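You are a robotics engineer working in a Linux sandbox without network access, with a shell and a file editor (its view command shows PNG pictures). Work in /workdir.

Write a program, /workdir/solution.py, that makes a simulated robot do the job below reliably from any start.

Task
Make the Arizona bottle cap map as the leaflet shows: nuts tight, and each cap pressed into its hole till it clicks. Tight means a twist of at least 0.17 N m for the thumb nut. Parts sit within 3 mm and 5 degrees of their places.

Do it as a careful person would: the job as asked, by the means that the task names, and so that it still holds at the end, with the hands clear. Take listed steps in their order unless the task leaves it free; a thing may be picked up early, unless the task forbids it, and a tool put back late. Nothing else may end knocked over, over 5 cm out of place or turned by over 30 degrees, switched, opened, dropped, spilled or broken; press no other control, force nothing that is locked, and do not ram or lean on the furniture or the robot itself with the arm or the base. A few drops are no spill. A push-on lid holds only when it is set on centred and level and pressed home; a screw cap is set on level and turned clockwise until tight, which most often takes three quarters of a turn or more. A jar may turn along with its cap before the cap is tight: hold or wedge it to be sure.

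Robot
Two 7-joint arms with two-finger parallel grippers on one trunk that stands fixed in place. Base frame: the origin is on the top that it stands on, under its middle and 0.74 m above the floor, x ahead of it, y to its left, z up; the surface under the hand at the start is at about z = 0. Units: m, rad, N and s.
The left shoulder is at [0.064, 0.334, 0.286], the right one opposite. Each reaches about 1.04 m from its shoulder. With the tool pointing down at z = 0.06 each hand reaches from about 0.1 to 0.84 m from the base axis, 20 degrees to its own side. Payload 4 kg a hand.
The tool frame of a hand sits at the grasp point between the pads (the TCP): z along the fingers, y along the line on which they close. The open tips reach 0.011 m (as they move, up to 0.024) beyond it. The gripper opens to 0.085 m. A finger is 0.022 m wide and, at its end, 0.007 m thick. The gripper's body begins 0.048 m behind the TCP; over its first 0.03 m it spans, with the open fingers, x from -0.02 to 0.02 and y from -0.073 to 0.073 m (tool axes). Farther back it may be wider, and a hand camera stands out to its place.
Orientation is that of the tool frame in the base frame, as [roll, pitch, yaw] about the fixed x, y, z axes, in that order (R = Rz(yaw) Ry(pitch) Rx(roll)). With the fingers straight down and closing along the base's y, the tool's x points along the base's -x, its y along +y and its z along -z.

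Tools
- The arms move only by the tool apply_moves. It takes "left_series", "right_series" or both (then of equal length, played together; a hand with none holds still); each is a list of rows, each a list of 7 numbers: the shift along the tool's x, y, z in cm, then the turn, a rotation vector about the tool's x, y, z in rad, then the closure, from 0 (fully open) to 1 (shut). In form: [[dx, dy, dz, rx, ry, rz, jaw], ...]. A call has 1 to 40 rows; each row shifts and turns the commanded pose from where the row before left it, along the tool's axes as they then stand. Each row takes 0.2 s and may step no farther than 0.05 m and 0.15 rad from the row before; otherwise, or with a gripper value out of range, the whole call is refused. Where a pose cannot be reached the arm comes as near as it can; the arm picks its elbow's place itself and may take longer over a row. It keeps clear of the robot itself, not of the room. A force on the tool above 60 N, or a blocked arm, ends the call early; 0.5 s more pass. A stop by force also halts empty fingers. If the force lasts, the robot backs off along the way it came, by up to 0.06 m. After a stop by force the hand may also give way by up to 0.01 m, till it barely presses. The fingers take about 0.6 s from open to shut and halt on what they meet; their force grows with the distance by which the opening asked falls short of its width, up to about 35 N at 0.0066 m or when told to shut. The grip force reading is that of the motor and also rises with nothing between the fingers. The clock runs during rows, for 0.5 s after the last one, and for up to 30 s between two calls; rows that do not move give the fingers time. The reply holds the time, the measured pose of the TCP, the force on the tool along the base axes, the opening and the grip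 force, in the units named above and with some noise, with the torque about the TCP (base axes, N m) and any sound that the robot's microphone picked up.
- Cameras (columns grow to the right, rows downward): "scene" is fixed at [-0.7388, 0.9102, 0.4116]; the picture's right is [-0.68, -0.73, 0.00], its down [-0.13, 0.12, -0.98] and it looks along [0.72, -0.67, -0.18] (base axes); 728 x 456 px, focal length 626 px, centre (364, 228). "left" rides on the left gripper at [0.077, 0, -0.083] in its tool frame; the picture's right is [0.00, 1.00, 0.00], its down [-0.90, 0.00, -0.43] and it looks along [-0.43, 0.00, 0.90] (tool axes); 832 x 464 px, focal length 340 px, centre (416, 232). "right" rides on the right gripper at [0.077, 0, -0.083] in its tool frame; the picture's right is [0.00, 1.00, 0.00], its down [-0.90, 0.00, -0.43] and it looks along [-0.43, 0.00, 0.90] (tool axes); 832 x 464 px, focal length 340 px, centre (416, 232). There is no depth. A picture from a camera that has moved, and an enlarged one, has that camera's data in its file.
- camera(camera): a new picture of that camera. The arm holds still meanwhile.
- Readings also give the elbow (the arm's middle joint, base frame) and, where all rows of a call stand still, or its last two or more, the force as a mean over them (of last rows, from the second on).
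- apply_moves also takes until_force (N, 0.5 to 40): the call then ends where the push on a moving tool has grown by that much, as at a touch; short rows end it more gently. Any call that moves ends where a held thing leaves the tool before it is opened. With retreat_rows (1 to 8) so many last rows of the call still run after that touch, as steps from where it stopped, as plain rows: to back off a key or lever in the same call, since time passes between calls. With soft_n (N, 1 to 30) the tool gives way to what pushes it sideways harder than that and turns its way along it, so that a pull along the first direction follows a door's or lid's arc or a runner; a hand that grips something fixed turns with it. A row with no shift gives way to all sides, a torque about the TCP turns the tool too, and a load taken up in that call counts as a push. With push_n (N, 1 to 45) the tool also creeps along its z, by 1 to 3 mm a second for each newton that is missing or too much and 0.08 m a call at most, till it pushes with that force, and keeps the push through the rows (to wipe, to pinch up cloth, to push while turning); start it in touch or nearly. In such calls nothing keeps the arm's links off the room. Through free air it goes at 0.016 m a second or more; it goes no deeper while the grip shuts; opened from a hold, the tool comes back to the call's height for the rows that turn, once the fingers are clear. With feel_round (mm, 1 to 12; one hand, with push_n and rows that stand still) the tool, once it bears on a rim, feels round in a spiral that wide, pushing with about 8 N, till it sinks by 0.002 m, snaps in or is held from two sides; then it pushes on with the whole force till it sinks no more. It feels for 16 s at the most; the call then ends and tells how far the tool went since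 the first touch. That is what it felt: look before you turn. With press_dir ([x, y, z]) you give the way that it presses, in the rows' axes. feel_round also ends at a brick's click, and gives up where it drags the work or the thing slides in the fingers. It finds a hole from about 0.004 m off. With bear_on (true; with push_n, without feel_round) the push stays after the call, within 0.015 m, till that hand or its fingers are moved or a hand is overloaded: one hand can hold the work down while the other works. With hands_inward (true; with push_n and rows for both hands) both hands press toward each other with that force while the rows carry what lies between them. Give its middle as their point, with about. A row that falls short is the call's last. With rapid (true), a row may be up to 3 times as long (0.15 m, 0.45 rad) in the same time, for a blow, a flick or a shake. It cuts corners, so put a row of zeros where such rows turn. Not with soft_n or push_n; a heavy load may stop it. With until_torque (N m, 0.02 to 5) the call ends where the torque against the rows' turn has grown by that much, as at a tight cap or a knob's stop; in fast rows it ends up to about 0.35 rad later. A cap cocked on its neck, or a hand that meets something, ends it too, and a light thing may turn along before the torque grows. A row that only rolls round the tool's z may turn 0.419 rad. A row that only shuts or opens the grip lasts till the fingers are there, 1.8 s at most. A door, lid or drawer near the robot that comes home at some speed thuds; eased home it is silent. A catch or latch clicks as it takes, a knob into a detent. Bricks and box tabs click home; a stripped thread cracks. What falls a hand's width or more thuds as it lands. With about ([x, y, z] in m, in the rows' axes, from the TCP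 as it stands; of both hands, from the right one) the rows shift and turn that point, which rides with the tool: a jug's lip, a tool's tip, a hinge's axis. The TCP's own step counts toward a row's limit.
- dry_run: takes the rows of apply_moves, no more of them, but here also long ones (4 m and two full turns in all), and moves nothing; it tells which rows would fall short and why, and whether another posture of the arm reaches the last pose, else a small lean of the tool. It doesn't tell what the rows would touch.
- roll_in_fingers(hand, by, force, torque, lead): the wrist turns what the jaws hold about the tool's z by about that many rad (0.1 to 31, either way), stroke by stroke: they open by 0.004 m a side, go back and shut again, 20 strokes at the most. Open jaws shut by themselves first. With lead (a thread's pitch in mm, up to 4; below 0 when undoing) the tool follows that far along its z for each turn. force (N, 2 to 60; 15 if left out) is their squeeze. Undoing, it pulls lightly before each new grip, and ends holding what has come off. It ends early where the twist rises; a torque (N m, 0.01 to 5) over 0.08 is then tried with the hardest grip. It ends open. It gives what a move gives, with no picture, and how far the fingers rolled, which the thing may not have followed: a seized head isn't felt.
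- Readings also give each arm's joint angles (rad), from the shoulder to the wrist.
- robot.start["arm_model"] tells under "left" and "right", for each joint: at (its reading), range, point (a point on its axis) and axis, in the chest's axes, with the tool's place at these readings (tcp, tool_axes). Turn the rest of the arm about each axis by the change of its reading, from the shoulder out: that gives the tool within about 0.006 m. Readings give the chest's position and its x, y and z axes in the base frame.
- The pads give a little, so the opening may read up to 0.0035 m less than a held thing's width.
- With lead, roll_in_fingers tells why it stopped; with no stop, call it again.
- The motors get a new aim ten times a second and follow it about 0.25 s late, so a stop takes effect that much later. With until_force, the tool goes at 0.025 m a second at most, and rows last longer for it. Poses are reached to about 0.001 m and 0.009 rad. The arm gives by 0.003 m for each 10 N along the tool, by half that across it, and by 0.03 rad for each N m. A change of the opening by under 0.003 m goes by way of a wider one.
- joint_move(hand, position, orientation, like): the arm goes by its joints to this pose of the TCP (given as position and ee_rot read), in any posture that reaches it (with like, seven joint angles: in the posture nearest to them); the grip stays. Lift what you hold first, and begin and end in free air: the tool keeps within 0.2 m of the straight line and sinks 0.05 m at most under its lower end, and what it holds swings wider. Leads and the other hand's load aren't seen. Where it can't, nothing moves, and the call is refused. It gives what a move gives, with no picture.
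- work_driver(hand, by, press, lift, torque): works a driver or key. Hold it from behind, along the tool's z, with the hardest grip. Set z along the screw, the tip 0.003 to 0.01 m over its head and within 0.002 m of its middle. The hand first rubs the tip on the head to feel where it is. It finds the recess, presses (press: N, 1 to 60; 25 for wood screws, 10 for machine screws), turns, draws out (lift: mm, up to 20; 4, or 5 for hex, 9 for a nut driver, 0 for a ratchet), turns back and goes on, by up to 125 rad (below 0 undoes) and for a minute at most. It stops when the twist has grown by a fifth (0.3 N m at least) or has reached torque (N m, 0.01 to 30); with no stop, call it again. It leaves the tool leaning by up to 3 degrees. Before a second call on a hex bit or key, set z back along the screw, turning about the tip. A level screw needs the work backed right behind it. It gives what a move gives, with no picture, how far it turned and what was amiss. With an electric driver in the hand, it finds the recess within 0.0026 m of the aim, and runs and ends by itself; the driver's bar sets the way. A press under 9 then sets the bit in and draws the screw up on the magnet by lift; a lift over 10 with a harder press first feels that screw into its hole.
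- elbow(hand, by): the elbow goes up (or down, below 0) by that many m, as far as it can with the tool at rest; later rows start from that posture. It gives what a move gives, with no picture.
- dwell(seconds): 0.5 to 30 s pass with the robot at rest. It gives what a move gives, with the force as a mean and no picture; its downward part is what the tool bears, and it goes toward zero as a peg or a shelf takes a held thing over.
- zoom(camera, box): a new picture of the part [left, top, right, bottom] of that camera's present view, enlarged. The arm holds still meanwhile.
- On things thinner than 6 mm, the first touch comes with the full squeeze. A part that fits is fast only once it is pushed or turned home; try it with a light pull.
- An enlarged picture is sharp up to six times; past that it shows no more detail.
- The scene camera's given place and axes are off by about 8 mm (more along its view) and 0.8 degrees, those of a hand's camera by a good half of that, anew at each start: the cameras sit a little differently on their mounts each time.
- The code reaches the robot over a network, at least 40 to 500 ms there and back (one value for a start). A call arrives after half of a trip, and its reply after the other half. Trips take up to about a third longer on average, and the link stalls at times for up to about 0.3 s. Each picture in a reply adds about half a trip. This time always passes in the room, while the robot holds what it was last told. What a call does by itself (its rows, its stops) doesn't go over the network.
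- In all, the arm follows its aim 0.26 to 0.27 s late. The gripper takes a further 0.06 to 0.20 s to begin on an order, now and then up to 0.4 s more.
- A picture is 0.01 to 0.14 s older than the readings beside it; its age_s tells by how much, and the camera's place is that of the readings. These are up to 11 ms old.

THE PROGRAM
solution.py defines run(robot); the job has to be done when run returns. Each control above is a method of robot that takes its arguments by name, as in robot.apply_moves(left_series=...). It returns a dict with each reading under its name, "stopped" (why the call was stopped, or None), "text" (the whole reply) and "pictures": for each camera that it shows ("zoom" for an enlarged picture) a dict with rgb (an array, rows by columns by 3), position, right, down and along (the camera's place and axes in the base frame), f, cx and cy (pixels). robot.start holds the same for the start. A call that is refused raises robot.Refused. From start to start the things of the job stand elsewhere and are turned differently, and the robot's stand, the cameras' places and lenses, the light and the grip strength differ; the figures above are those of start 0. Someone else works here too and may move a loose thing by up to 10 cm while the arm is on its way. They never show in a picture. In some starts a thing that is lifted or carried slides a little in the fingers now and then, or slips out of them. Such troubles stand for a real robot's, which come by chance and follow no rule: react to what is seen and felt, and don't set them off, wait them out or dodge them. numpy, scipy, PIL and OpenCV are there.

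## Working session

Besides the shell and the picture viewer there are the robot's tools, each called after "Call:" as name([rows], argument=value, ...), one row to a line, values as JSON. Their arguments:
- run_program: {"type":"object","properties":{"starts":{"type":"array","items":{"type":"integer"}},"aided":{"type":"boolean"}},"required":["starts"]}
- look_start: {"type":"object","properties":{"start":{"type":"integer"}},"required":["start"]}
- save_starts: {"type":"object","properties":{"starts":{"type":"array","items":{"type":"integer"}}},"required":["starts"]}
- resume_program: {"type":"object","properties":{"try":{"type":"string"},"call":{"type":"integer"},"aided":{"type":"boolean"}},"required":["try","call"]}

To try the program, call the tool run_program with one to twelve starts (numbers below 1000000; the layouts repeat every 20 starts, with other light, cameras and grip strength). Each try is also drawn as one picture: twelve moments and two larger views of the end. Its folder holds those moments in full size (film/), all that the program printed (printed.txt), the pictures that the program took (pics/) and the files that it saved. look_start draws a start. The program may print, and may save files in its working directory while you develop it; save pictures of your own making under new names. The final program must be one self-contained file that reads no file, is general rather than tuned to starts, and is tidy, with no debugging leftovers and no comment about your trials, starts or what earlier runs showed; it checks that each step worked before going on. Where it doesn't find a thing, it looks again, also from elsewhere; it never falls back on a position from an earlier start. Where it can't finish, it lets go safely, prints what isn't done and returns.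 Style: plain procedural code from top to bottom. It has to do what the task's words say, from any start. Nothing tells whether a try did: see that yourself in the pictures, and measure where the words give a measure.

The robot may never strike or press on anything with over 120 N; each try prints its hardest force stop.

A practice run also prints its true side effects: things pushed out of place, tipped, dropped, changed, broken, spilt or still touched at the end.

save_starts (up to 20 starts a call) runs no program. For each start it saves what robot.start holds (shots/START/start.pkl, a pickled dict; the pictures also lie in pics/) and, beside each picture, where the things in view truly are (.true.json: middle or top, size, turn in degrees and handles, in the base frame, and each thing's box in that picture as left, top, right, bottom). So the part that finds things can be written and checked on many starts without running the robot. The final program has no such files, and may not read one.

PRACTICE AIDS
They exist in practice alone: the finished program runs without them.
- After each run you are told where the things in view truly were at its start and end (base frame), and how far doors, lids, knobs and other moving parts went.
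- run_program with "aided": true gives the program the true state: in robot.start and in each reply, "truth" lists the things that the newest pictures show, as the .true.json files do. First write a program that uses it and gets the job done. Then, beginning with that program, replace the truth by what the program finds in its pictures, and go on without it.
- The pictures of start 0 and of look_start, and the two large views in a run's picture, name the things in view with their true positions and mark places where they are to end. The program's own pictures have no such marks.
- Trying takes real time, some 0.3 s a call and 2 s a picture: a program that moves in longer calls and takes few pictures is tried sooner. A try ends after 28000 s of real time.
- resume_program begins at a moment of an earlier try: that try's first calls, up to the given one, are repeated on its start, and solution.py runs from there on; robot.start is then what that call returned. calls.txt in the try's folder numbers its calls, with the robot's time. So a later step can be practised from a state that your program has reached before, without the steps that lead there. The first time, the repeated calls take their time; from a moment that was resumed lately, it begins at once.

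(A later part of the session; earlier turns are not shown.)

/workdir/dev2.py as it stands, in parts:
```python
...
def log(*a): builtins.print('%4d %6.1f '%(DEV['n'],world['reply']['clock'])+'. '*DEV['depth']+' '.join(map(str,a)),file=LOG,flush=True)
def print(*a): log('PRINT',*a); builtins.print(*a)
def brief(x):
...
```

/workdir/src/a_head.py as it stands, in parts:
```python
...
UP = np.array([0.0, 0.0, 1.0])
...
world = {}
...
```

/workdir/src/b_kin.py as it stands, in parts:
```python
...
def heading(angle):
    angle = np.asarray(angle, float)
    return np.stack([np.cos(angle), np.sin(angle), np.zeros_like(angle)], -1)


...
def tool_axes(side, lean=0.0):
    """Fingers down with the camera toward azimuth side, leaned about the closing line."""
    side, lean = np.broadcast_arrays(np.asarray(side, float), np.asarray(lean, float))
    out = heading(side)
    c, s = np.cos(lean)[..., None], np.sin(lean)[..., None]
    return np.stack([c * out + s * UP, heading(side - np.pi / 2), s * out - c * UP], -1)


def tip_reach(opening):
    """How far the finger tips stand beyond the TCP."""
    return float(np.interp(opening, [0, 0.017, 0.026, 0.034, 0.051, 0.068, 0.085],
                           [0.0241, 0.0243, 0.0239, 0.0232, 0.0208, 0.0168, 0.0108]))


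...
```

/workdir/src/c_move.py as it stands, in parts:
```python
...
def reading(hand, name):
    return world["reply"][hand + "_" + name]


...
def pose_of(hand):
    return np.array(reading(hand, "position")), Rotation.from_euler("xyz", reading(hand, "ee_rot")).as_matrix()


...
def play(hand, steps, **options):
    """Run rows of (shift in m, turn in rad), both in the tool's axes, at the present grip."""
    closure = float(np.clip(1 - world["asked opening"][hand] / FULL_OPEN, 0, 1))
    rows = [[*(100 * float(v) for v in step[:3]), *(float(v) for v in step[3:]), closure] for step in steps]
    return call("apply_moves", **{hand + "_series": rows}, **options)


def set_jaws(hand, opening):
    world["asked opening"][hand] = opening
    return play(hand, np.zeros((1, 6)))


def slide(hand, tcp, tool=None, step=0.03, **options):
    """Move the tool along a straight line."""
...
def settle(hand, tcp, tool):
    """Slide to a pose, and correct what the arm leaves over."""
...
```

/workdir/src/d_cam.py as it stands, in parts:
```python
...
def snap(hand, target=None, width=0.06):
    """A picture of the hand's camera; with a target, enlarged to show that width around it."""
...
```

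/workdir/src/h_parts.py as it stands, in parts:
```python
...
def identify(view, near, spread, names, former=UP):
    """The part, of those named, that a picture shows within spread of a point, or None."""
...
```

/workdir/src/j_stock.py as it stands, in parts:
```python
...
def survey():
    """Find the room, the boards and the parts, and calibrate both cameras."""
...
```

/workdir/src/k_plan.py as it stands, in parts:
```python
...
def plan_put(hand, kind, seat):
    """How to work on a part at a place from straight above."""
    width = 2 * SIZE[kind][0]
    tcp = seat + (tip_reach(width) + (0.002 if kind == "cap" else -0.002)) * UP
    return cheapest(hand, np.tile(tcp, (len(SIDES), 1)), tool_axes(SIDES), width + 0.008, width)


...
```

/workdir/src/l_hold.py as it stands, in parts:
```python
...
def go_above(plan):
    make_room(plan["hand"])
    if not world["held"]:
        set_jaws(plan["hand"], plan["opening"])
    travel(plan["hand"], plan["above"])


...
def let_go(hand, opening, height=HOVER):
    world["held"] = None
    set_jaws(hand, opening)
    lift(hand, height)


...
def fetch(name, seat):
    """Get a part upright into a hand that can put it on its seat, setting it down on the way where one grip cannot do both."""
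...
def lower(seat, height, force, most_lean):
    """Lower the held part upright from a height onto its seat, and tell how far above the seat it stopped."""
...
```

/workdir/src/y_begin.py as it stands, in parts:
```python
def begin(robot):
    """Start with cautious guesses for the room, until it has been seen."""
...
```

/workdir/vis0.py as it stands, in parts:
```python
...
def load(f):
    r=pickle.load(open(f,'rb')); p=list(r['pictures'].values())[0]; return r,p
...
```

```bash
cd /workdir; cat mk.sh; grep -h "list_caps" runs/026_*/log.txt | sed 's/.*->//'; grep -n "slipped" -B6 runs/026_start3/log.txt | head -24 | cut -c1-220; python3 - <<'E'
import pickle
for s in range(20):
    st=pickle.load(open(f'/workdir/shots/{s}/start.pkl','rb')); print(s,st['left_position'],end='; ')
E
```

```text
#!/bin/bash
cd /workdir; cat src/[a-y]_*.py "${@:-src/z_main.py}" > solution.py; python3 -m py_compile solution.py
 None Counter({'blue': 5, 'red': 4, 'yellow': 3, 'white': 1})
 None Counter({'blue': 5, 'red': 4, 'yellow': 3, 'white': 1})
 None Counter({'blue': 5, 'red': 4, 'yellow': 3, 'white': 1})
 None Counter({'blue': 5, 'red': 4, 'yellow': 3, 'white': 1})
211- 529  956.3 > fit_cap yellow 0
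212- 529  956.3 . = best_grip yellow [0.4339 0.1205 0.039 ] -> plan(left 0.06 lean 0 side 45 tcp [ 0.4788 -0.1432  0.0384]) 
213- 532  961.5 . = identify V532 [ 0.4788 -0.1432  0.0211] 0.0220 [yellow] [0. 0. 1.] -> yellow([ 0.4791 -0.1432  0.0212] 0.46) 
214- 542  971.6 .   ! l z 0.0393 F [-1.0, 0.5, 0.2] Mz -0.01 w 0.0314 g 12.9  
215- 544  975.5 . = pick yellow([ 0.4791 -0.1432  0.0212] 0.46) plan(left 0.06 lean 0 side 45 tcp [ 0.4791 -0.1432  0.0385]) -> True 
216- 545  975.5 .   ! l z 0.1236 F [-1.0, 1.0, -0.5] Mz 0.03 w 0.0264 g 0.0 stopped (left hand): the held thing left the tool; the commanded pose is now the measured one 
217: 545  978.4 PRINT yellow 1: the yellow slipped out of the left hand
0 [0.3752, -0.027, 0.2527]; 1 [0.3758, 0.023, 0.2675]; 2 [0.5414, -0.0474, 0.3378]; 3 [0.5421, 0.0376, 0.3375]; 4 [0.5424, 0.0342, 0.3183]; 5 [0.4498, 0.0957, 0.3115]; 6 [0.3718, -0.0574, 0.2553]; 7 [0.5387, -0.0712, 0.3207]; 8 [0.4575, 0.0461, 0.2639]; 9 [0.5431, -0.0155, 0.2982]; 10 [0.4458, 0.1128, 0.3234]; 11 [0.3665, 0.0858, 0.34]; 12 [0.5425, -0.0306, 0.3033]; 13 [0.4451, 0.1147, 0.2983]; 14 [0.3754, 0.025, 0.2661]; 15 [0.5434, -0.0044, 0.3266]; 16 [0.4507, 0.0917, 0.2512]; 17 [0.5431, -0.0186, 0.3086]; 18 [0.5366, 0.0859, 0.2638]; 19 [0.3693, 0.0709, 0.3421]; 
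```

```bash
cd /workdir; cat src/i_boards.py; cat src/e_fit.py
```

```text
# ---------------------------------------------------------------- the tray, the plaque and the cutout

def joined(outlines):
    return tuple(np.vstack(pieces) for pieces in zip(*outlines))


def raised(outline, z):
    """Points and tangents in space of a flat outline."""
    points, normals = outline
    return np.column_stack([points, np.full(len(points), z)]), np.column_stack([turned(normals, np.pi / 2), np.zeros(len(points))])


def about_z(yaw):
    return Rotation.from_rotvec(yaw * UP).as_matrix()


def flat_pose(centre, turn):
    return np.array([*centre[:2], np.arctan2(turn[1, 0], turn[0, 0])])


def bare_stud(eye, place):
    """The outline of what shows of a stud, with its top as the origin."""
    covered = MAP_TOP if CUTOUT in world["fitted"] else PLAQUE_TOP + SIZE["spacer"][1] * (("spacer", place) in world["fitted"])
    return round_outline(eye, ((3, 1000 * (covered - STUD_TOP)), (3, -0.9), (2.1, 0)), 32)


def studs_outline(eye):
    tops = np.column_stack([STUDS, np.zeros(3)])
    outlines = [bare_stud(eye - top, place) for place, top in enumerate(tops)]
    return joined([(points + top, tangents) for (points, tangents), top in zip(outlines, tops)])


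def plaque_outline(_):
    return raised(polygon(rectangle(PLAQUE_HALF) - MAP_ON_PLAQUE, 0.005), 0)


def cutout_outline(_):
    rims = [raised(circle(hole, radius, 24), z) for place, hole in enumerate(HOLES)
            for radius, z in HOLE_RIMS if (HOLE_COLOURS[place], place) not in world["fitted"] or z == 0]
    return joined([raised(polygon(OUTLINE, 0.005), 0), *rims])


def fit_board(views, outline, pose, z, reaches=(0.006, 0.003, 0.0015, 0.0008)):
    """The pose (x, y, yaw) of a level board whose top is at z, and the score of the fit."""
    centre, turn, score = fit_outline(views, outline, np.append(pose[:2], z), about_z(pose[2]),
                                      np.array([0.01, 0.01, 1e-6, 1e-6, 1e-6, 0.1]), reaches)
    return flat_pose(centre, turn), score


def seat_of(name, place):
    """Where the centre of a fitted part belongs."""
    kind = kind_of(name)
    return placed(world["map"], (HOLES if kind == "cap" else STUDS)[place], SEAT_HEIGHT[kind])


def set_map(pose):
    """Put the plaque, with all that is fitted to it, at a pose."""
    world["map"] = pose
    world["blocks"]["plaque"] = (np.append(placed(pose, -MAP_ON_PLAQUE), pose[2]), PLAQUE_HALF, PLAQUE_TOP)
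    world["posts"]["map"] = [(stud, 0.003, STUD_TOP) for stud in placed(pose, STUDS)]
    for name, place in world["fitted"]:
        if name == "cutout":
            world["blocks"]["cutout"] = (pose, CUTOUT_HALF, MAP_TOP)
        else:
            seat, (radius, height) = seat_of(name, place), SIZE[kind_of(name)]
            world["posts"]["map"].append((seat, radius, seat[2] + height / 2))


def set_cutout(centre, turn):
    """Put the loose cutout, which may lie aslant, at a pose."""
    world["cutout"] = (centre, turn)
    world["blocks"]["cutout"] = (flat_pose(centre, turn), CUTOUT_HALF, centre[2] + np.abs(turn[2, :2]) @ CUTOUT_HALF)


def search_cutout(views, z):
    outline = joined([polygon(OUTLINE, 0.003), *(circle(hole, HOLE_RIMS[1][0], 16) for hole in HOLES)])
    return search_outline(views, outline, z - 0.002, *AREA, np.radians(np.arange(-180, 180, 2)))


def search_map(views):
    """The rough pose of the map: by the cutout once that is on, else by the plaque and its lettering."""
    if CUTOUT in world["fitted"]:
        return search_cutout(views, MAP_TOP)[0]
    pose, _ = search_outline(views, polygon(rectangle(PLAQUE_HALF), 0.003), PLAQUE_TOP, *AREA, np.radians(np.arange(-180, 0, 1.5)))
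    letters = level_grid(*LETTERING, 0.002, 0)[..., :2]
    contrasts = []
    for sign in (1, -1):
        points = placed(pose, sign * letters, PLAQUE_TOP)
        seen = [np.log(sample(view, points) + 15)[..., 1].std() for view in views if in_sight(view, points).all()]
        contrasts.append(np.median(seen) if seen else 0.15)
    pose[2] += np.pi * np.argmax(contrasts)
    return np.append(placed(pose, MAP_ON_PLAQUE), pose[2])


def measure_map():
    """Fit the map's pose from close by, and tell whether the fit is sound."""
    pose = world["map"]
    view = snap(look_at(np.append(pose[:2], PLAQUE_TOP), 0.27))
    if CUTOUT in world["fitted"]:
        pose, score = fit_board([view], cutout_outline, pose, MAP_TOP)
    else:
        pose, _ = fit_board([view], plaque_outline, pose, PLAQUE_TOP)
        views = [close_up(stud, 0.05) for stud in placed(pose, STUDS, STUD_TOP - 0.01)]
        pose, score = fit_board(views, studs_outline, pose, STUD_TOP, (0.003, 0.0015, 0.0008, 0.0005))
    if score > 0.25:
        set_map(pose)
    return score > 0.25


def locate_map():
    if not measure_map():
        set_map(search_map(overview()))
        if not measure_map():
            raise Trouble("the plaque cannot be made out")


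def fit_cutout(view, centre, turn, reaches=(0.008, 0.004, 0.002, 0.001)):
    return fit_outline([view], cutout_outline, centre, turn, np.array([0.01, 0.01, 0.01, 0.1, 0.1, 0.1]), reaches)


def locate_cutout():
    """Find the loose cutout where it was last seen, or else anywhere."""
    for _ in range(3):
        centre, turn = world["cutout"]
        view = snap(look_at(centre, 0.3))
        fits = [fit_cutout(view, centre, turn)]
        if fits[0][2] < 0.35:
            for z in (0.008, 0.025, 0.04, 0.055):
                pose, _ = search_cutout([view], z)
                fits.append(fit_cutout(view, np.append(pose[:2], z), about_z(pose[2]), (0.012, 0.008, 0.004, 0.002, 0.001)))
        centre, turn, score = max(fits, key=lambda fit: fit[2])
        if score > 0.35:
            return set_cutout(centre, turn)
        views = overview()
        pose, _, z = max(((*search_cutout(views, z), z) for z in (0.008, 0.025, 0.044)), key=lambda found: found[1])
        set_cutout(np.append(pose[:2], z), about_z(pose[2]))
    raise Missing("the cutout is nowhere to be seen")


# ---------------------------------------------------------------- fitting outlines

def blurred(view, sigma):
    """The picture in log colours, blurred by about sigma pixels."""
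    level = int(np.clip(round(2 * np.log2(sigma)), -1, 6))
    if level not in view:
        view[level] = cv2.GaussianBlur(np.log(view["rgb"] + 15), (0, 0), 2 ** (level / 2))
    return view[level]


def edges_near(view, points, tangents, reach):
    """For outline points: their normals across the line of sight, the way to the edge nearby, and its clearness."""
    rays = points - view["at"]
    pixel = np.median(rays @ view["axes"][:, 2]) / view["f"]
    step = max(reach / 6, 0.6 * pixel)
    normals = unit(np.cross(tangents, rays))
    beside = unit(np.cross(rays, normals))
    ticks = np.arange(-8, 9)
    line = points[:, None] + step * ticks[:, None] * normals[:, None]
    image = blurred(view, 0.8 * step / pixel)
    left, middle, right = (sample(view, line + side * step * beside[:, None], image) for side in (-1, 0, 1))
    across = np.linalg.norm(np.gradient(left + middle + right, axis=1), axis=-1) / 3
    clear = across ** 2 / (across ** 2 + 2 * ((right - left) ** 2).sum(-1) + 0.012 ** 2)
    crest = (across[:, 1:-1] > across[:, :-2]) & (across[:, 1:-1] >= across[:, 2:])
    merit = crest * (clear * across ** 0.3 * np.exp(-(ticks / 6) ** 2))[:, 1:-1]
    rows, best = np.arange(len(points)), merit.argmax(1) + 1
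    before, here, after = (across[rows, best + i] for i in (-1, 0, 1))
    ways = step * (ticks[best] + np.clip((after - before) / (4 * here - 2 * after - 2 * before + 1e-9), -0.5, 0.5))
    return normals, ways, clear[rows, best] * crest.any(1), step


def fit_outline(views, outline, centre, turn, slack, reaches):
    """Move a thing till its outline lies on edges. slack is how freely it shifts and turns; gives the pose and a score."""
    moved, score = np.zeros(6), 0.0
    for reach in np.repeat(reaches, 2):
        slopes, ways, clears, steps = [], [], [], []
        for view in views:
            points, tangents = outline((view["at"] - centre) @ turn)
            points, tangents = centre + points @ turn.T, tangents @ turn.T
            seen = in_sight(view, points)
            if seen.sum() > 8:
                normals, way, clear, step = edges_near(view, points[seen], tangents[seen], reach)
                slopes.append(np.hstack([normals, np.cross(points[seen] - centre, normals)]) * slack / step)
                ways.append(way / step)
                clears.append(clear)
        if not ways:
            return centre, turn, 0.0
        slopes, ways, clears = np.vstack(slopes), np.concatenate(ways), np.concatenate(clears)
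        change = np.zeros(6)
        for spread in (5, 3, 2, 1.5):
            weights = clears / (1 + ((ways - slopes @ change) / spread) ** 2) ** 2 / 8
            change = np.linalg.solve((slopes.T * weights) @ slopes + np.eye(6), (slopes.T * weights) @ ways - moved)
        moved += change
        centre, turn = centre + (change * slack)[:3], Rotation.from_rotvec((change * slack)[3:]).as_matrix() @ turn
        score = (clears * np.exp(-((ways - slopes @ change) / 2) ** 2)).sum() / (len(ways) + 6)
    return centre, turn, score


def round_outline(eye, profile, count=48):
    """Points and tangents of what an eye sees of a round thing with a profile of (radius, z) in mm."""
    radius, z = np.array([(0, profile[0][1]), *profile, (0, profile[-1][1])]).T / 1000
    out = heading(np.arange(count) * 2 * np.pi / count)
    circles = radius[:, None, None] * out + z[:, None, None] * UP
    normals = np.diff(z)[:, None, None] * out - np.diff(radius)[:, None, None] * UP
    facing = ((eye - circles[1:]) * normals).sum(-1) > 0
    on_end = np.isin(z[1:-1], z[[0, -1]])[:, None] & (abs(eye[2]) > 0.2 * np.linalg.norm(eye))
    drawn = (facing[1:] != facing[:-1]) | (facing[1:] & on_end)
    points, tangents = [circles[1:-1][drawn]], [np.cross(UP, circles[1:-1][drawn])]
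    i = np.diff(z).argmax()
    widening, length, aside = radius[i + 1] - radius[i], z[i + 1] - z[i], max(np.hypot(*eye[:2]), 1e-9)
    cosine = (radius[i] + (eye[2] - z[i]) * widening / length) / aside
    if abs(cosine) < 0.9:
        along = np.linspace(0, 1, int(count * length / (6 * radius[i]) * aside / np.linalg.norm(eye)) + 2)[1:-1, None]
        for out in heading(np.arctan2(eye[1], eye[0]) + np.array([-1, 1]) * np.arccos(cosine)):
            rise = widening * out + length * UP
            points.append(radius[i] * out + z[i] * UP + along * rise)
            tangents.append(np.tile(rise, (len(along), 1)))
    return np.vstack(points), np.vstack(tangents)


def part_outline(kind):
    return lambda eye: round_outline(eye, PROFILES[kind])


def with_axis(axis):
    """A turn that takes z to an axis."""
    return Rotation.align_vectors([axis], [UP])[0].as_matrix()
```

```bash
cd /workdir; cat > e11.py <<'E'
def rd(h): 
    return 'tip %.1f w %.1f g %.0f Fz %.1f'%(1000*(pose_of(h)[0][2]-tip_reach(reading(h,'gripper_width'))-BASE[0]),1000*reading(h,'gripper_width'),reading(h,'grasp_force'),reading(h,'contact_force')[2])
BASE=[0.02]
def flat_cap():
    name='blue'; seat=np.array([*world['map'][:2],0.0232])
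    for _ in range(4):
        try:
            h=fetch(name,seat); pl=plan_put(h,'cap',seat); go_above(pl)
            lower(seat,0.018,2,0.3); let_go(h,0.043,0.035); return h,seat,pl['tool']
        except Trouble as t: print(t); world['lost at'].clear()
def run(robot):
    begin(robot); y=robot.start['left_position'][1]
    V=int(np.argmin(np.abs(y-np.array([-0.027,0.023,-0.0474,0.0376]))))
    survey()
    h,c,T0=flat_cap(); side0=np.arctan2(T0[1,0],T0[0,0])
    out=open('exp.txt','w')
    if V==0: trials=[dict(h=a,w=w) for a in (0,1,1.7,2.4,3.1,3.8,4.5) for w in (30,28,27,26,25,23.5,20,0)]
    if V==1: trials=[dict(h=0,w=w,press=f,pre=p) for f in (3,10,25,38) for p in (35,32.5) for w in (30.5,29,27,24,0)]
    if V==2: trials=[dict(h=a,w=w,lean=l) for l in (12,30,50) for a in (0,1,2,3) for w in (29,26.5,24,0)]
    if V==3: trials=[dict(h=a,w=w,off=o) for o in (7,10,12) for a in (0.3,1.5,2.7) for w in (28,25.5,22,0)]+[dict(h=a,w=w,dip=d) for d in (3,10) for a in (2.5,4) for w in (27,25.5,23,0)]
    for i,t in enumerate(trials):
        lean=np.radians(t.get('lean',0)); side=side0+(0 if V==2 else 0.3*np.sin(i*1.7)); T=tool_axes(side,lean)
        v=snap(h,c,0.07); p=identify(v,c,0.025,['blue'])
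        if p is None or p['axis'][2]<.97: 
            print('lost',i,brief(p),file=out,flush=True)
            p=identify(snap(h,c,0.15),c,0.06,['blue'])
            if p is None or p['axis'][2]<.97: break
        c=p['centre']
        corner=np.array([c[0],c[1],BASE[0]+t['h']/1000])-heading(side)*((0.011 if not lean else 0.0 if lean>.3 else .004)+t.get('off',0)/1000)
        tcp=corner+0.011*T[:,0]-tip_reach(0.028)*T[:,2]
        settle(h,tcp+0.012*UP,T); slide(h,tcp,T,step=0.004); 
        if t['h']>0.4: settle(h,tcp,T)
        s=[rd(h)]
        if 'press' in t:
            set_jaws(h,t['pre']/1000); slide(h,tcp-0.016*UP,T,step=0.001,until_force=t['press']); s.append('P '+rd(h))
        set_jaws(h,t['w']/1000); s.append('C '+rd(h))
        if 'dip' in t: slide(h,tcp-0.008*UP,T,step=0.001,until_force=t['dip']); s.append('D '+rd(h))
        play(h,np.zeros((3,6))); s.append('W '+rd(h))
        slide(h,tcp+0.012*UP,T,step=0.003); s.append('L '+rd(h))
        held=reading(h,'grasp_force')>1.5 and reading(h,'gripper_width')>max(0.01,t['w']/1000+0.0003)
        if held:
            play(h,np.zeros((15,6))); s.append('H '+rd(h)); snap(h,c+0.012*UP,0.05); s.append('pic %d'%DEV['n'])
            slide(h,tcp+0.0005*UP,T,step=0.002,until_force=2)
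        set_jaws(h,0.043); slide(h,tcp+0.025*UP,T)
        print(i,'HELD' if held else '    ',t,'|'.join(s),file=out,flush=True)
E
cat src/z_main.py e11.py > /tmp/x.py; ./mk.sh /tmp/x.py dev2.py
```

```text
(no output)
```

Call:
run_program(starts=[0,1,2,3], aided=true)

```text
start 0: the program ran to its end; ended at 198 s after 88 calls; force stops 0; side effects: none; picture: runs/027_start0/film.png
truly, at the start (base frame, m): map plaque middle [0.27, 0.045, 0.024], turned -88.0 degrees; plywood state cutout middle [0.258, 0.322, 0.041], turned -85.0 degrees; spacer middle [0.559, -0.294, 0.006], turned -152.0 degrees; thumb nut middle [0.296, -0.475, 0.008], turned -18.0 degrees; thumb nut middle [0.435, -0.383, 0.008], turned 80.0 degrees; thumb nut middle [0.456, -0.202, 0.008], turned 150.0 degrees; yellow bottle cap middle [0.379, -0.193, 0.021], turned 0.0 degrees; red bottle cap middle [0.379, -0.131, 0.021], turned 0.0 degrees; yellow bottle cap middle [0.379, -0.255, 0.021], turned 0.0 degrees; red bottle cap middle [0.251, -0.255, 0.021], turned 0.0 degrees; red bottle cap middle [0.315, -0.255, 0.021], turned 0.0 degrees; white bottle cap middle [0.251, -0.131, 0.021], turned 0.0 degrees; red bottle cap middle [0.315, -0.317, 0.021], turned 0.0 degrees; blue bottle cap middle [0.315, -0.193, 0.021], turned 0.0 degrees; blue bottle cap middle [0.379, -0.379, 0.021], turned 0.0 degrees; blue bottle cap middle [0.379, -0.317, 0.021], turned 0.0 degrees
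truly, at the end (base frame, m): map plaque middle [0.27, 0.045, 0.024], turned -88.0 degrees; plywood state cutout middle [0.258, 0.322, 0.041], turned -85.0 degrees; spacer middle [0.559, -0.294, 0.006], turned -152.0 degrees; spacer middle [0.065, -0.139, 0.006], turned -78.0 degrees; thumb nut middle [0.296, -0.475, 0.008], turned -18.0 degrees; thumb nut middle [0.435, -0.383, 0.008], turned 80.0 degrees; thumb nut middle [0.456, -0.202, 0.008], turned 150.0 degrees; yellow bottle cap middle [0.379, -0.193, 0.021], turned 0.0 degrees; yellow bottle cap middle [0.315, -0.379, 0.021], turned 0.0 degrees; red bottle cap middle [0.379, -0.131, 0.021], turned 0.0 degrees; yellow bottle cap middle [0.379, -0.255, 0.021], turned 0.0 degrees; red bottle cap middle [0.251, -0.255, 0.021], turned 0.0 degrees; red bottle cap middle [0.315, -0.255, 0.021], turned 0.0 degrees; white bottle cap middle [0.251, -0.131, 0.021], turned 0.0 degrees; red bottle cap middle [0.315, -0.317, 0.021], turned 0.0 degrees; blue bottle cap middle [0.315, -0.193, 0.021], turned 0.0 degrees
Traceback (most recent call last):
  File "solution.py", line 1870, in run
    try: _run(Counting(robot))
         ~~~~^^^^^^^^^^^^^^^^^
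  File "solution.py", line 1814, in run
    print(i,'HELD' if held else '    ',t,'|'.join(s),file=out,flush=True)
    ~~~~~^^^^^^^^^^^^^^^^^^^^^^^^^^^^^^^^^^^^^^^^^^^^^^^^^^^^^^^^^^^^^^^^
TypeError: print() got an unexpected keyword argument 'file'

start 1: the program ran to its end; ended at 235 s after 103 calls; force stops 0; side effects: none; picture: runs/027_start1/film.png
truly, at the start (base frame, m): map plaque middle [0.316, 0.11, 0.024], turned -82.0 degrees; plywood state cutout middle [0.307, 0.383, 0.041], turned -95.0 degrees; spacer middle [0.221, -0.129, 0.016], turned -47.0 degrees; spacer middle [0.284, -0.459, 0.006], turned -19.0 degrees; spacer middle [0.543, -0.214, 0.006], turned -102.0 degrees; thumb nut middle [0.155, -0.268, 0.008], turned -40.0 degrees; thumb nut middle [0.177, -0.326, 0.008], turned 89.0 degrees; thumb nut middle [0.507, -0.354, 0.008], turned 16.0 degrees; yellow bottle cap middle [0.429, -0.143, 0.021], turned 0.0 degrees; yellow bottle cap middle [0.365, -0.329, 0.021], turned 0.0 degrees; red bottle cap middle [0.429, -0.081, 0.021], turned 0.0 degrees; yellow bottle cap middle [0.429, -0.205, 0.021], turned 0.0 degrees; red bottle cap middle [0.301, -0.205, 0.021], turned 0.0 degrees; red bottle cap middle [0.365, -0.205, 0.021], turned 0.0 degrees; white bottle cap middle [0.301, -0.081, 0.021], turned 0.0 degrees; red bottle cap middle [0.365, -0.267, 0.021], turned 0.0 degrees
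truly, at the end (base frame, m): map plaque middle [0.316, 0.11, 0.024], turned -82.0 degrees; plywood state cutout middle [0.307, 0.383, 0.041], turned -95.0 degrees; spacer middle [0.221, -0.129, 0.016], turned -47.0 degrees; spacer middle [0.284, -0.459, 0.006], turned -19.0 degrees; spacer middle [0.543, -0.214, 0.006], turned -102.0 degrees; thumb nut middle [0.155, -0.268, 0.008], turned -40.0 degrees; thumb nut middle [0.177, -0.326, 0.008], turned 89.0 degrees; thumb nut middle [0.507, -0.354, 0.008], turned 16.0 degrees; yellow bottle cap middle [0.429, -0.143, 0.021], turned 0.0 degrees; yellow bottle cap middle [0.365, -0.329, 0.021], turned 0.0 degrees; red bottle cap middle [0.429, -0.081, 0.021], turned 0.0 degrees; yellow bottle cap middle [0.429, -0.205, 0.021], turned 0.0 degrees; red bottle cap middle [0.301, -0.205, 0.021], turned 0.0 degrees; red bottle cap middle [0.365, -0.205, 0.021], turned 0.0 degrees; white bottle cap middle [0.301, -0.081, 0.021], turned 0.0 degrees; red bottle cap middle [0.365, -0.267, 0.021], turned 0.0 degrees
Traceback (most recent call last):
  File "solution.py", line 1870, in run
    try: _run(Counting(robot))
         ~~~~^^^^^^^^^^^^^^^^^
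  File "solution.py", line 1814, in run
    print(i,'HELD' if held else '    ',t,'|'.join(s),file=out,flush=True)
    ~~~~~^^^^^^^^^^^^^^^^^^^^^^^^^^^^^^^^^^^^^^^^^^^^^^^^^^^^^^^^^^^^^^^^
TypeError: print() got an unexpected keyword argument 'file'

start 2: the program ran to its end; ended at 193 s after 86 calls; force stops 0; side effects: none; picture: runs/027_start2/film.png
truly, at the start (base frame, m): map plaque middle [0.373, 0.049, 0.024], turned -92.0 degrees; plywood state cutout middle [0.37, 0.318, 0.041], turned -85.0 degrees; spacer middle [0.386, -0.437, 0.006], turned -142.0 degrees; spacer middle [0.202, -0.307, 0.006], turned -65.0 degrees; spacer middle [0.308, -0.383, 0.016], turned -46.0 degrees; thumb nut middle [0.332, -0.337, 0.018], turned -154.0 degrees; thumb nut middle [0.263, -0.373, 0.018], turned -91.0 degrees; thumb nut middle [0.545, -0.203, 0.008], turned -49.0 degrees; yellow bottle cap middle [0.479, -0.193, 0.021], turned 0.0 degrees; yellow bottle cap middle [0.415, -0.379, 0.021], turned 0.0 degrees; red bottle cap middle [0.479, -0.131, 0.021], turned 0.0 degrees; yellow bottle cap middle [0.479, -0.255, 0.021], turned 0.0 degrees; red bottle cap middle [0.351, -0.255, 0.021], turned 0.0 degrees; red bottle cap middle [0.415, -0.255, 0.021], turned 0.0 degrees; white bottle cap middle [0.351, -0.131, 0.021], turned 0.0 degrees; red bottle cap middle [0.415, -0.317, 0.021], turned 0.0 degrees
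truly, at the end (base frame, m): map plaque middle [0.373, 0.049, 0.024], turned -92.0 degrees; plywood state cutout middle [0.37, 0.318, 0.041], turned -85.0 degrees; spacer middle [0.386, -0.437, 0.006], turned -142.0 degrees; spacer middle [0.202, -0.307, 0.006], turned -65.0 degrees; spacer middle [0.308, -0.383, 0.016], turned -46.0 degrees; thumb nut middle [0.332, -0.337, 0.018], turned -154.0 degrees; thumb nut middle [0.263, -0.373, 0.018], turned -91.0 degrees; thumb nut middle [0.545, -0.203, 0.008], turned -49.0 degrees; yellow bottle cap middle [0.479, -0.193, 0.021], turned 0.0 degrees; yellow bottle cap middle [0.415, -0.379, 0.021], turned 0.0 degrees; red bottle cap middle [0.479, -0.131, 0.021], turned 0.0 degrees; yellow bottle cap middle [0.479, -0.255, 0.021], turned 0.0 degrees; red bottle cap middle [0.351, -0.255, 0.021], turned 0.0 degrees; red bottle cap middle [0.415, -0.255, 0.021], turned 0.0 degrees; white bottle cap middle [0.351, -0.131, 0.021], turned 0.0 degrees; red bottle cap middle [0.415, -0.317, 0.021], turned 0.0 degrees
Traceback (most recent call last):
  File "solution.py", line 1870, in run
    try: _run(Counting(robot))
         ~~~~^^^^^^^^^^^^^^^^^
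  File "solution.py", line 1814, in run
    print(i,'HELD' if held else '    ',t,'|'.join(s),file=out,flush=True)
    ~~~~~^^^^^^^^^^^^^^^^^^^^^^^^^^^^^^^^^^^^^^^^^^^^^^^^^^^^^^^^^^^^^^^^
TypeError: print() got an unexpected keyword argument 'file'

start 3: the program ran to its end; ended at 195 s after 87 calls; force stops 0; side effects: none; picture: runs/027_start3/film.png
truly, at the start (base frame, m): map plaque middle [0.331, 0.12, 0.024], turned -97.0 degrees; plywood state cutout middle [0.329, 0.427, 0.041], turned -78.0 degrees; spacer middle [0.516, -0.412, 0.006], turned 23.0 degrees; spacer middle [0.306, -0.188, 0.016], turned -29.0 degrees; spacer middle [0.446, -0.387, 0.006], turned 173.0 degrees; thumb nut middle [0.24, -0.065, 0.008], turned 113.0 degrees; thumb nut middle [0.262, -0.318, 0.018], turned 50.0 degrees; thumb nut middle [0.568, -0.213, 0.008], turned 64.0 degrees; yellow bottle cap middle [0.479, -0.143, 0.021], turned 0.0 degrees; yellow bottle cap middle [0.415, -0.329, 0.021], turned 0.0 degrees; red bottle cap middle [0.479, -0.081, 0.021], turned 0.0 degrees; yellow bottle cap middle [0.479, -0.205, 0.021], turned 0.0 degrees; red bottle cap middle [0.351, -0.205, 0.021], turned 0.0 degrees; red bottle cap middle [0.415, -0.205, 0.021], turned 0.0 degrees; white bottle cap middle [0.351, -0.081, 0.021], turned 0.0 degrees; red bottle cap middle [0.415, -0.267, 0.021], turned 0.0 degrees
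truly, at the end (base frame, m): map plaque middle [0.331, 0.12, 0.024], turned -97.0 degrees; plywood state cutout middle [0.329, 0.427, 0.041], turned -78.0 degrees; spacer middle [0.516, -0.412, 0.006], turned 23.0 degrees; spacer middle [0.306, -0.188, 0.016], turned -29.0 degrees; spacer middle [0.446, -0.387, 0.006], turned 173.0 degrees; thumb nut middle [0.24, -0.065, 0.008], turned 113.0 degrees; thumb nut middle [0.262, -0.318, 0.018], turned 50.0 degrees; thumb nut middle [0.568, -0.213, 0.008], turned 64.0 degrees; yellow bottle cap middle [0.479, -0.143, 0.021], turned 0.0 degrees; yellow bottle cap middle [0.415, -0.329, 0.021], turned 0.0 degrees; red bottle cap middle [0.479, -0.081, 0.021], turned 0.0 degrees; yellow bottle cap middle [0.479, -0.205, 0.021], turned 0.0 degrees; red bottle cap middle [0.351, -0.205, 0.021], turned 0.0 degrees; red bottle cap middle [0.415, -0.205, 0.021], turned 0.0 degrees; white bottle cap middle [0.351, -0.081, 0.021], turned 0.0 degrees; red bottle cap middle [0.415, -0.267, 0.021], turned 0.0 degrees
Traceback (most recent call last):
  File "solution.py", line 1870, in run
    try: _run(Counting(robot))
         ~~~~^^^^^^^^^^^^^^^^^
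  File "solution.py", line 1814, in run
    print(i,'HELD' if held else '    ',t,'|'.join(s),file=out,flush=True)
    ~~~~~^^^^^^^^^^^^^^^^^^^^^^^^^^^^^^^^^^^^^^^^^^^^^^^^^^^^^^^^^^^^^^^^
TypeError: print() got an unexpected keyword argument 'file'
```

```bash
cd /workdir; sed -i "s/def print(\*a): log('PRINT',\*a); builtins.print(\*a)/def print(*a,**k):\n    if not k: log('PRINT',*a)\n    builtins.print(*a,**k)/" dev2.py; cat src/z_main.py e11.py > /tmp/x.py; ./mk.sh /tmp/x.py dev2.py; grep -n -A3 "^def print" solution.py
```

```text
1821:def print(*a,**k):
1822-    if not k: log('PRINT',*a)
1823-    builtins.print(*a,**k)
1824-def brief(x):
```

Call:
run_program(starts=[0,1,2,3], aided=true)

```text
start 0: the program ran to its end; ended at 1017 s after 865 calls; force stops 1, the hardest at 60 N; side effects: none; picture: runs/028_start0/film.png
truly, at the start (base frame, m): map plaque middle [0.27, 0.045, 0.024], turned -88.0 degrees; plywood state cutout middle [0.258, 0.322, 0.041], turned -85.0 degrees; spacer middle [0.559, -0.294, 0.006], turned -152.0 degrees; thumb nut middle [0.296, -0.475, 0.008], turned -18.0 degrees; thumb nut middle [0.435, -0.383, 0.008], turned 80.0 degrees; thumb nut middle [0.456, -0.202, 0.008], turned 150.0 degrees; yellow bottle cap middle [0.379, -0.193, 0.021], turned 0.0 degrees; red bottle cap middle [0.379, -0.131, 0.021], turned 0.0 degrees; yellow bottle cap middle [0.379, -0.255, 0.021], turned 0.0 degrees; red bottle cap middle [0.251, -0.255, 0.021], turned 0.0 degrees; red bottle cap middle [0.315, -0.255, 0.021], turned 0.0 degrees; white bottle cap middle [0.251, -0.131, 0.021], turned 0.0 degrees; red bottle cap middle [0.315, -0.317, 0.021], turned 0.0 degrees; blue bottle cap middle [0.315, -0.193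, 0.021], turned 0.0 degrees; blue bottle cap middle [0.379, -0.379, 0.021], turned 0.0 degrees; blue bottle cap middle [0.379, -0.317, 0.021], turned 0.0 degrees
truly, at the end (base frame, m): map plaque middle [0.27, 0.045, 0.024], turned -88.0 degrees; plywood state cutout middle [0.258, 0.322, 0.041], turned -85.0 degrees; spacer middle [0.559, -0.294, 0.006], turned -152.0 degrees; spacer middle [0.065, -0.139, 0.006], turned -78.0 degrees; thumb nut middle [0.296, -0.475, 0.008], turned -18.0 degrees; thumb nut middle [0.435, -0.383, 0.008], turned 80.0 degrees; thumb nut middle [0.456, -0.202, 0.008], turned 150.0 degrees; yellow bottle cap middle [0.379, -0.193, 0.021], turned 0.0 degrees; yellow bottle cap middle [0.315, -0.379, 0.021], turned 0.0 degrees; red bottle cap middle [0.379, -0.131, 0.021], turned 0.0 degrees; yellow bottle cap middle [0.379, -0.255, 0.021], turned 0.0 degrees; red bottle cap middle [0.251, -0.255, 0.021], turned 0.0 degrees; red bottle cap middle [0.315, -0.255, 0.021], turned 0.0 degrees; white bottle cap middle [0.251, -0.131, 0.021], turned 0.0 degrees; red bottle cap middle [0.315, -0.317, 0.021], turned 0.0 degrees; blue bottle cap middle [0.315, -0.193, 0.021], turned 0.0 degrees

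start 1: the program ran to its end; ended at 927 s after 591 calls; force stops 3, the hardest at 60 N; side effects: none; picture: runs/028_start1/film.png
truly, at the start (base frame, m): map plaque middle [0.316, 0.11, 0.024], turned -82.0 degrees; plywood state cutout middle [0.307, 0.383, 0.041], turned -95.0 degrees; spacer middle [0.221, -0.129, 0.016], turned -47.0 degrees; spacer middle [0.284, -0.459, 0.006], turned -19.0 degrees; spacer middle [0.543, -0.214, 0.006], turned -102.0 degrees; thumb nut middle [0.155, -0.268, 0.008], turned -40.0 degrees; thumb nut middle [0.177, -0.326, 0.008], turned 89.0 degrees; thumb nut middle [0.507, -0.354, 0.008], turned 16.0 degrees; yellow bottle cap middle [0.429, -0.143, 0.021], turned 0.0 degrees; yellow bottle cap middle [0.365, -0.329, 0.021], turned 0.0 degrees; red bottle cap middle [0.429, -0.081, 0.021], turned 0.0 degrees; yellow bottle cap middle [0.429, -0.205, 0.021], turned 0.0 degrees; red bottle cap middle [0.301, -0.205, 0.021], turned 0.0 degrees; red bottle cap middle [0.365, -0.205, 0.021], turned 0.0 degrees; white bottle cap middle [0.301, -0.081, 0.021], turned 0.0 degrees; red bottle cap middle [0.365, -0.267, 0.021], turned 0.0 degrees
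truly, at the end (base frame, m): map plaque middle [0.316, 0.11, 0.024], turned -82.0 degrees; plywood state cutout middle [0.307, 0.383, 0.041], turned -95.0 degrees; spacer middle [0.221, -0.129, 0.016], turned -46.0 degrees; spacer middle [0.284, -0.459, 0.006], turned -19.0 degrees; spacer middle [0.543, -0.214, 0.006], turned -102.0 degrees; thumb nut middle [0.155, -0.268, 0.008], turned -40.0 degrees; thumb nut middle [0.177, -0.326, 0.008], turned 89.0 degrees; thumb nut middle [0.507, -0.354, 0.008], turned 16.0 degrees; yellow bottle cap middle [0.429, -0.143, 0.021], turned 0.0 degrees; yellow bottle cap middle [0.365, -0.329, 0.021], turned 0.0 degrees; red bottle cap middle [0.429, -0.081, 0.021], turned 0.0 degrees; yellow bottle cap middle [0.429, -0.205, 0.021], turned 0.0 degrees; red bottle cap middle [0.301, -0.205, 0.021], turned 0.0 degrees; red bottle cap middle [0.365, -0.205, 0.021], turned 0.0 degrees; white bottle cap middle [0.301, -0.081, 0.021], turned 0.0 degrees; red bottle cap middle [0.365, -0.267, 0.021], turned 0.0 degrees

start 2: the program ran to its end; ended at 972 s after 744 calls; force stops 1, the hardest at 60 N; side effects: none; picture: runs/028_start2/film.png
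truly, at the start (base frame, m): map plaque middle [0.373, 0.049, 0.024], turned -92.0 degrees; plywood state cutout middle [0.37, 0.318, 0.041], turned -85.0 degrees; spacer middle [0.386, -0.437, 0.006], turned -142.0 degrees; spacer middle [0.202, -0.307, 0.006], turned -65.0 degrees; spacer middle [0.308, -0.383, 0.016], turned -46.0 degrees; thumb nut middle [0.332, -0.337, 0.018], turned -154.0 degrees; thumb nut middle [0.263, -0.373, 0.018], turned -91.0 degrees; thumb nut middle [0.545, -0.203, 0.008], turned -49.0 degrees; yellow bottle cap middle [0.479, -0.193, 0.021], turned 0.0 degrees; yellow bottle cap middle [0.415, -0.379, 0.021], turned 0.0 degrees; red bottle cap middle [0.479, -0.131, 0.021], turned 0.0 degrees; yellow bottle cap middle [0.479, -0.255, 0.021], turned 0.0 degrees; red bottle cap middle [0.351, -0.255, 0.021], turned 0.0 degrees; red bottle cap middle [0.415, -0.255, 0.021], turned 0.0 degrees; white bottle cap middle [0.351, -0.131, 0.021], turned 0.0 degrees; red bottle cap middle [0.415, -0.317, 0.021], turned 0.0 degrees
truly, at the end (base frame, m): map plaque middle [0.373, 0.049, 0.024], turned -92.0 degrees; plywood state cutout middle [0.37, 0.318, 0.041], turned -85.0 degrees; spacer middle [0.386, -0.437, 0.006], turned -142.0 degrees; spacer middle [0.202, -0.307, 0.006], turned -65.0 degrees; spacer middle [0.308, -0.383, 0.016], turned -46.0 degrees; thumb nut middle [0.332, -0.337, 0.018], turned -154.0 degrees; thumb nut middle [0.263, -0.373, 0.018], turned -91.0 degrees; thumb nut middle [0.545, -0.203, 0.008], turned -49.0 degrees; yellow bottle cap middle [0.479, -0.193, 0.021], turned 0.0 degrees; yellow bottle cap middle [0.415, -0.379, 0.021], turned 0.0 degrees; red bottle cap middle [0.479, -0.131, 0.021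], turned 0.0 degrees; yellow bottle cap middle [0.479, -0.255, 0.021], turned 0.0 degrees; red bottle cap middle [0.351, -0.255, 0.021], turned 0.0 degrees; red bottle cap middle [0.415, -0.255, 0.021], turned 0.0 degrees; white bottle cap middle [0.351, -0.131, 0.021], turned 0.0 degrees; red bottle cap middle [0.415, -0.317, 0.021], turned 0.0 degrees

start 3: the program ran to its end; ended at 987 s after 822 calls; force stops 1, the hardest at 60 N; side effects: none; picture: runs/028_start3/film.png
truly, at the start (base frame, m): map plaque middle [0.331, 0.12, 0.024], turned -97.0 degrees; plywood state cutout middle [0.329, 0.427, 0.041], turned -78.0 degrees; spacer middle [0.516, -0.412, 0.006], turned 23.0 degrees; spacer middle [0.306, -0.188, 0.016], turned -29.0 degrees; spacer middle [0.446, -0.387, 0.006], turned 173.0 degrees; thumb nut middle [0.24, -0.065, 0.008], turned 113.0 degrees; thumb nut middle [0.262, -0.318, 0.018], turned 50.0 degrees; thumb nut middle [0.568, -0.213, 0.008], turned 64.0 degrees; yellow bottle cap middle [0.479, -0.143, 0.021], turned 0.0 degrees; yellow bottle cap middle [0.415, -0.329, 0.021], turned 0.0 degrees; red bottle cap middle [0.479, -0.081, 0.021], turned 0.0 degrees; yellow bottle cap middle [0.479, -0.205, 0.021], turned 0.0 degrees; red bottle cap middle [0.351, -0.205, 0.021], turned 0.0 degrees; red bottle cap middle [0.415, -0.205, 0.021], turned 0.0 degrees; white bottle cap middle [0.351, -0.081, 0.021], turned 0.0 degrees; red bottle cap middle [0.415, -0.267, 0.021], turned 0.0 degrees
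truly, at the end (base frame, m): map plaque middle [0.331, 0.12, 0.024], turned -97.0 degrees; plywood state cutout middle [0.329, 0.427, 0.041], turned -78.0 degrees; spacer middle [0.516, -0.412, 0.006], turned 23.0 degrees; spacer middle [0.306, -0.188, 0.016], turned -29.0 degrees; spacer middle [0.446, -0.387, 0.006], turned 173.0 degrees; thumb nut middle [0.24, -0.065, 0.008], turned 113.0 degrees; thumb nut middle [0.262, -0.318, 0.018], turned 50.0 degrees; thumb nut middle [0.568, -0.213, 0.008], turned 64.0 degrees; yellow bottle cap middle [0.479, -0.143, 0.021], turned 0.0 degrees; yellow bottle cap middle [0.415, -0.329, 0.021], turned 0.0 degrees; red bottle cap middle [0.479, -0.081, 0.021], turned 0.0 degrees; yellow bottle cap middle [0.479, -0.205, 0.021], turned 0.0 degrees; red bottle cap middle [0.351, -0.205, 0.021], turned 0.0 degrees; red bottle cap middle [0.415, -0.205, 0.021], turned 0.0 degrees; white bottle cap middle [0.351, -0.081, 0.021], turned 0.0 degrees; red bottle cap middle [0.415, -0.267, 0.021], turned 0.0 degrees
the blue slipped out of the left hand
```

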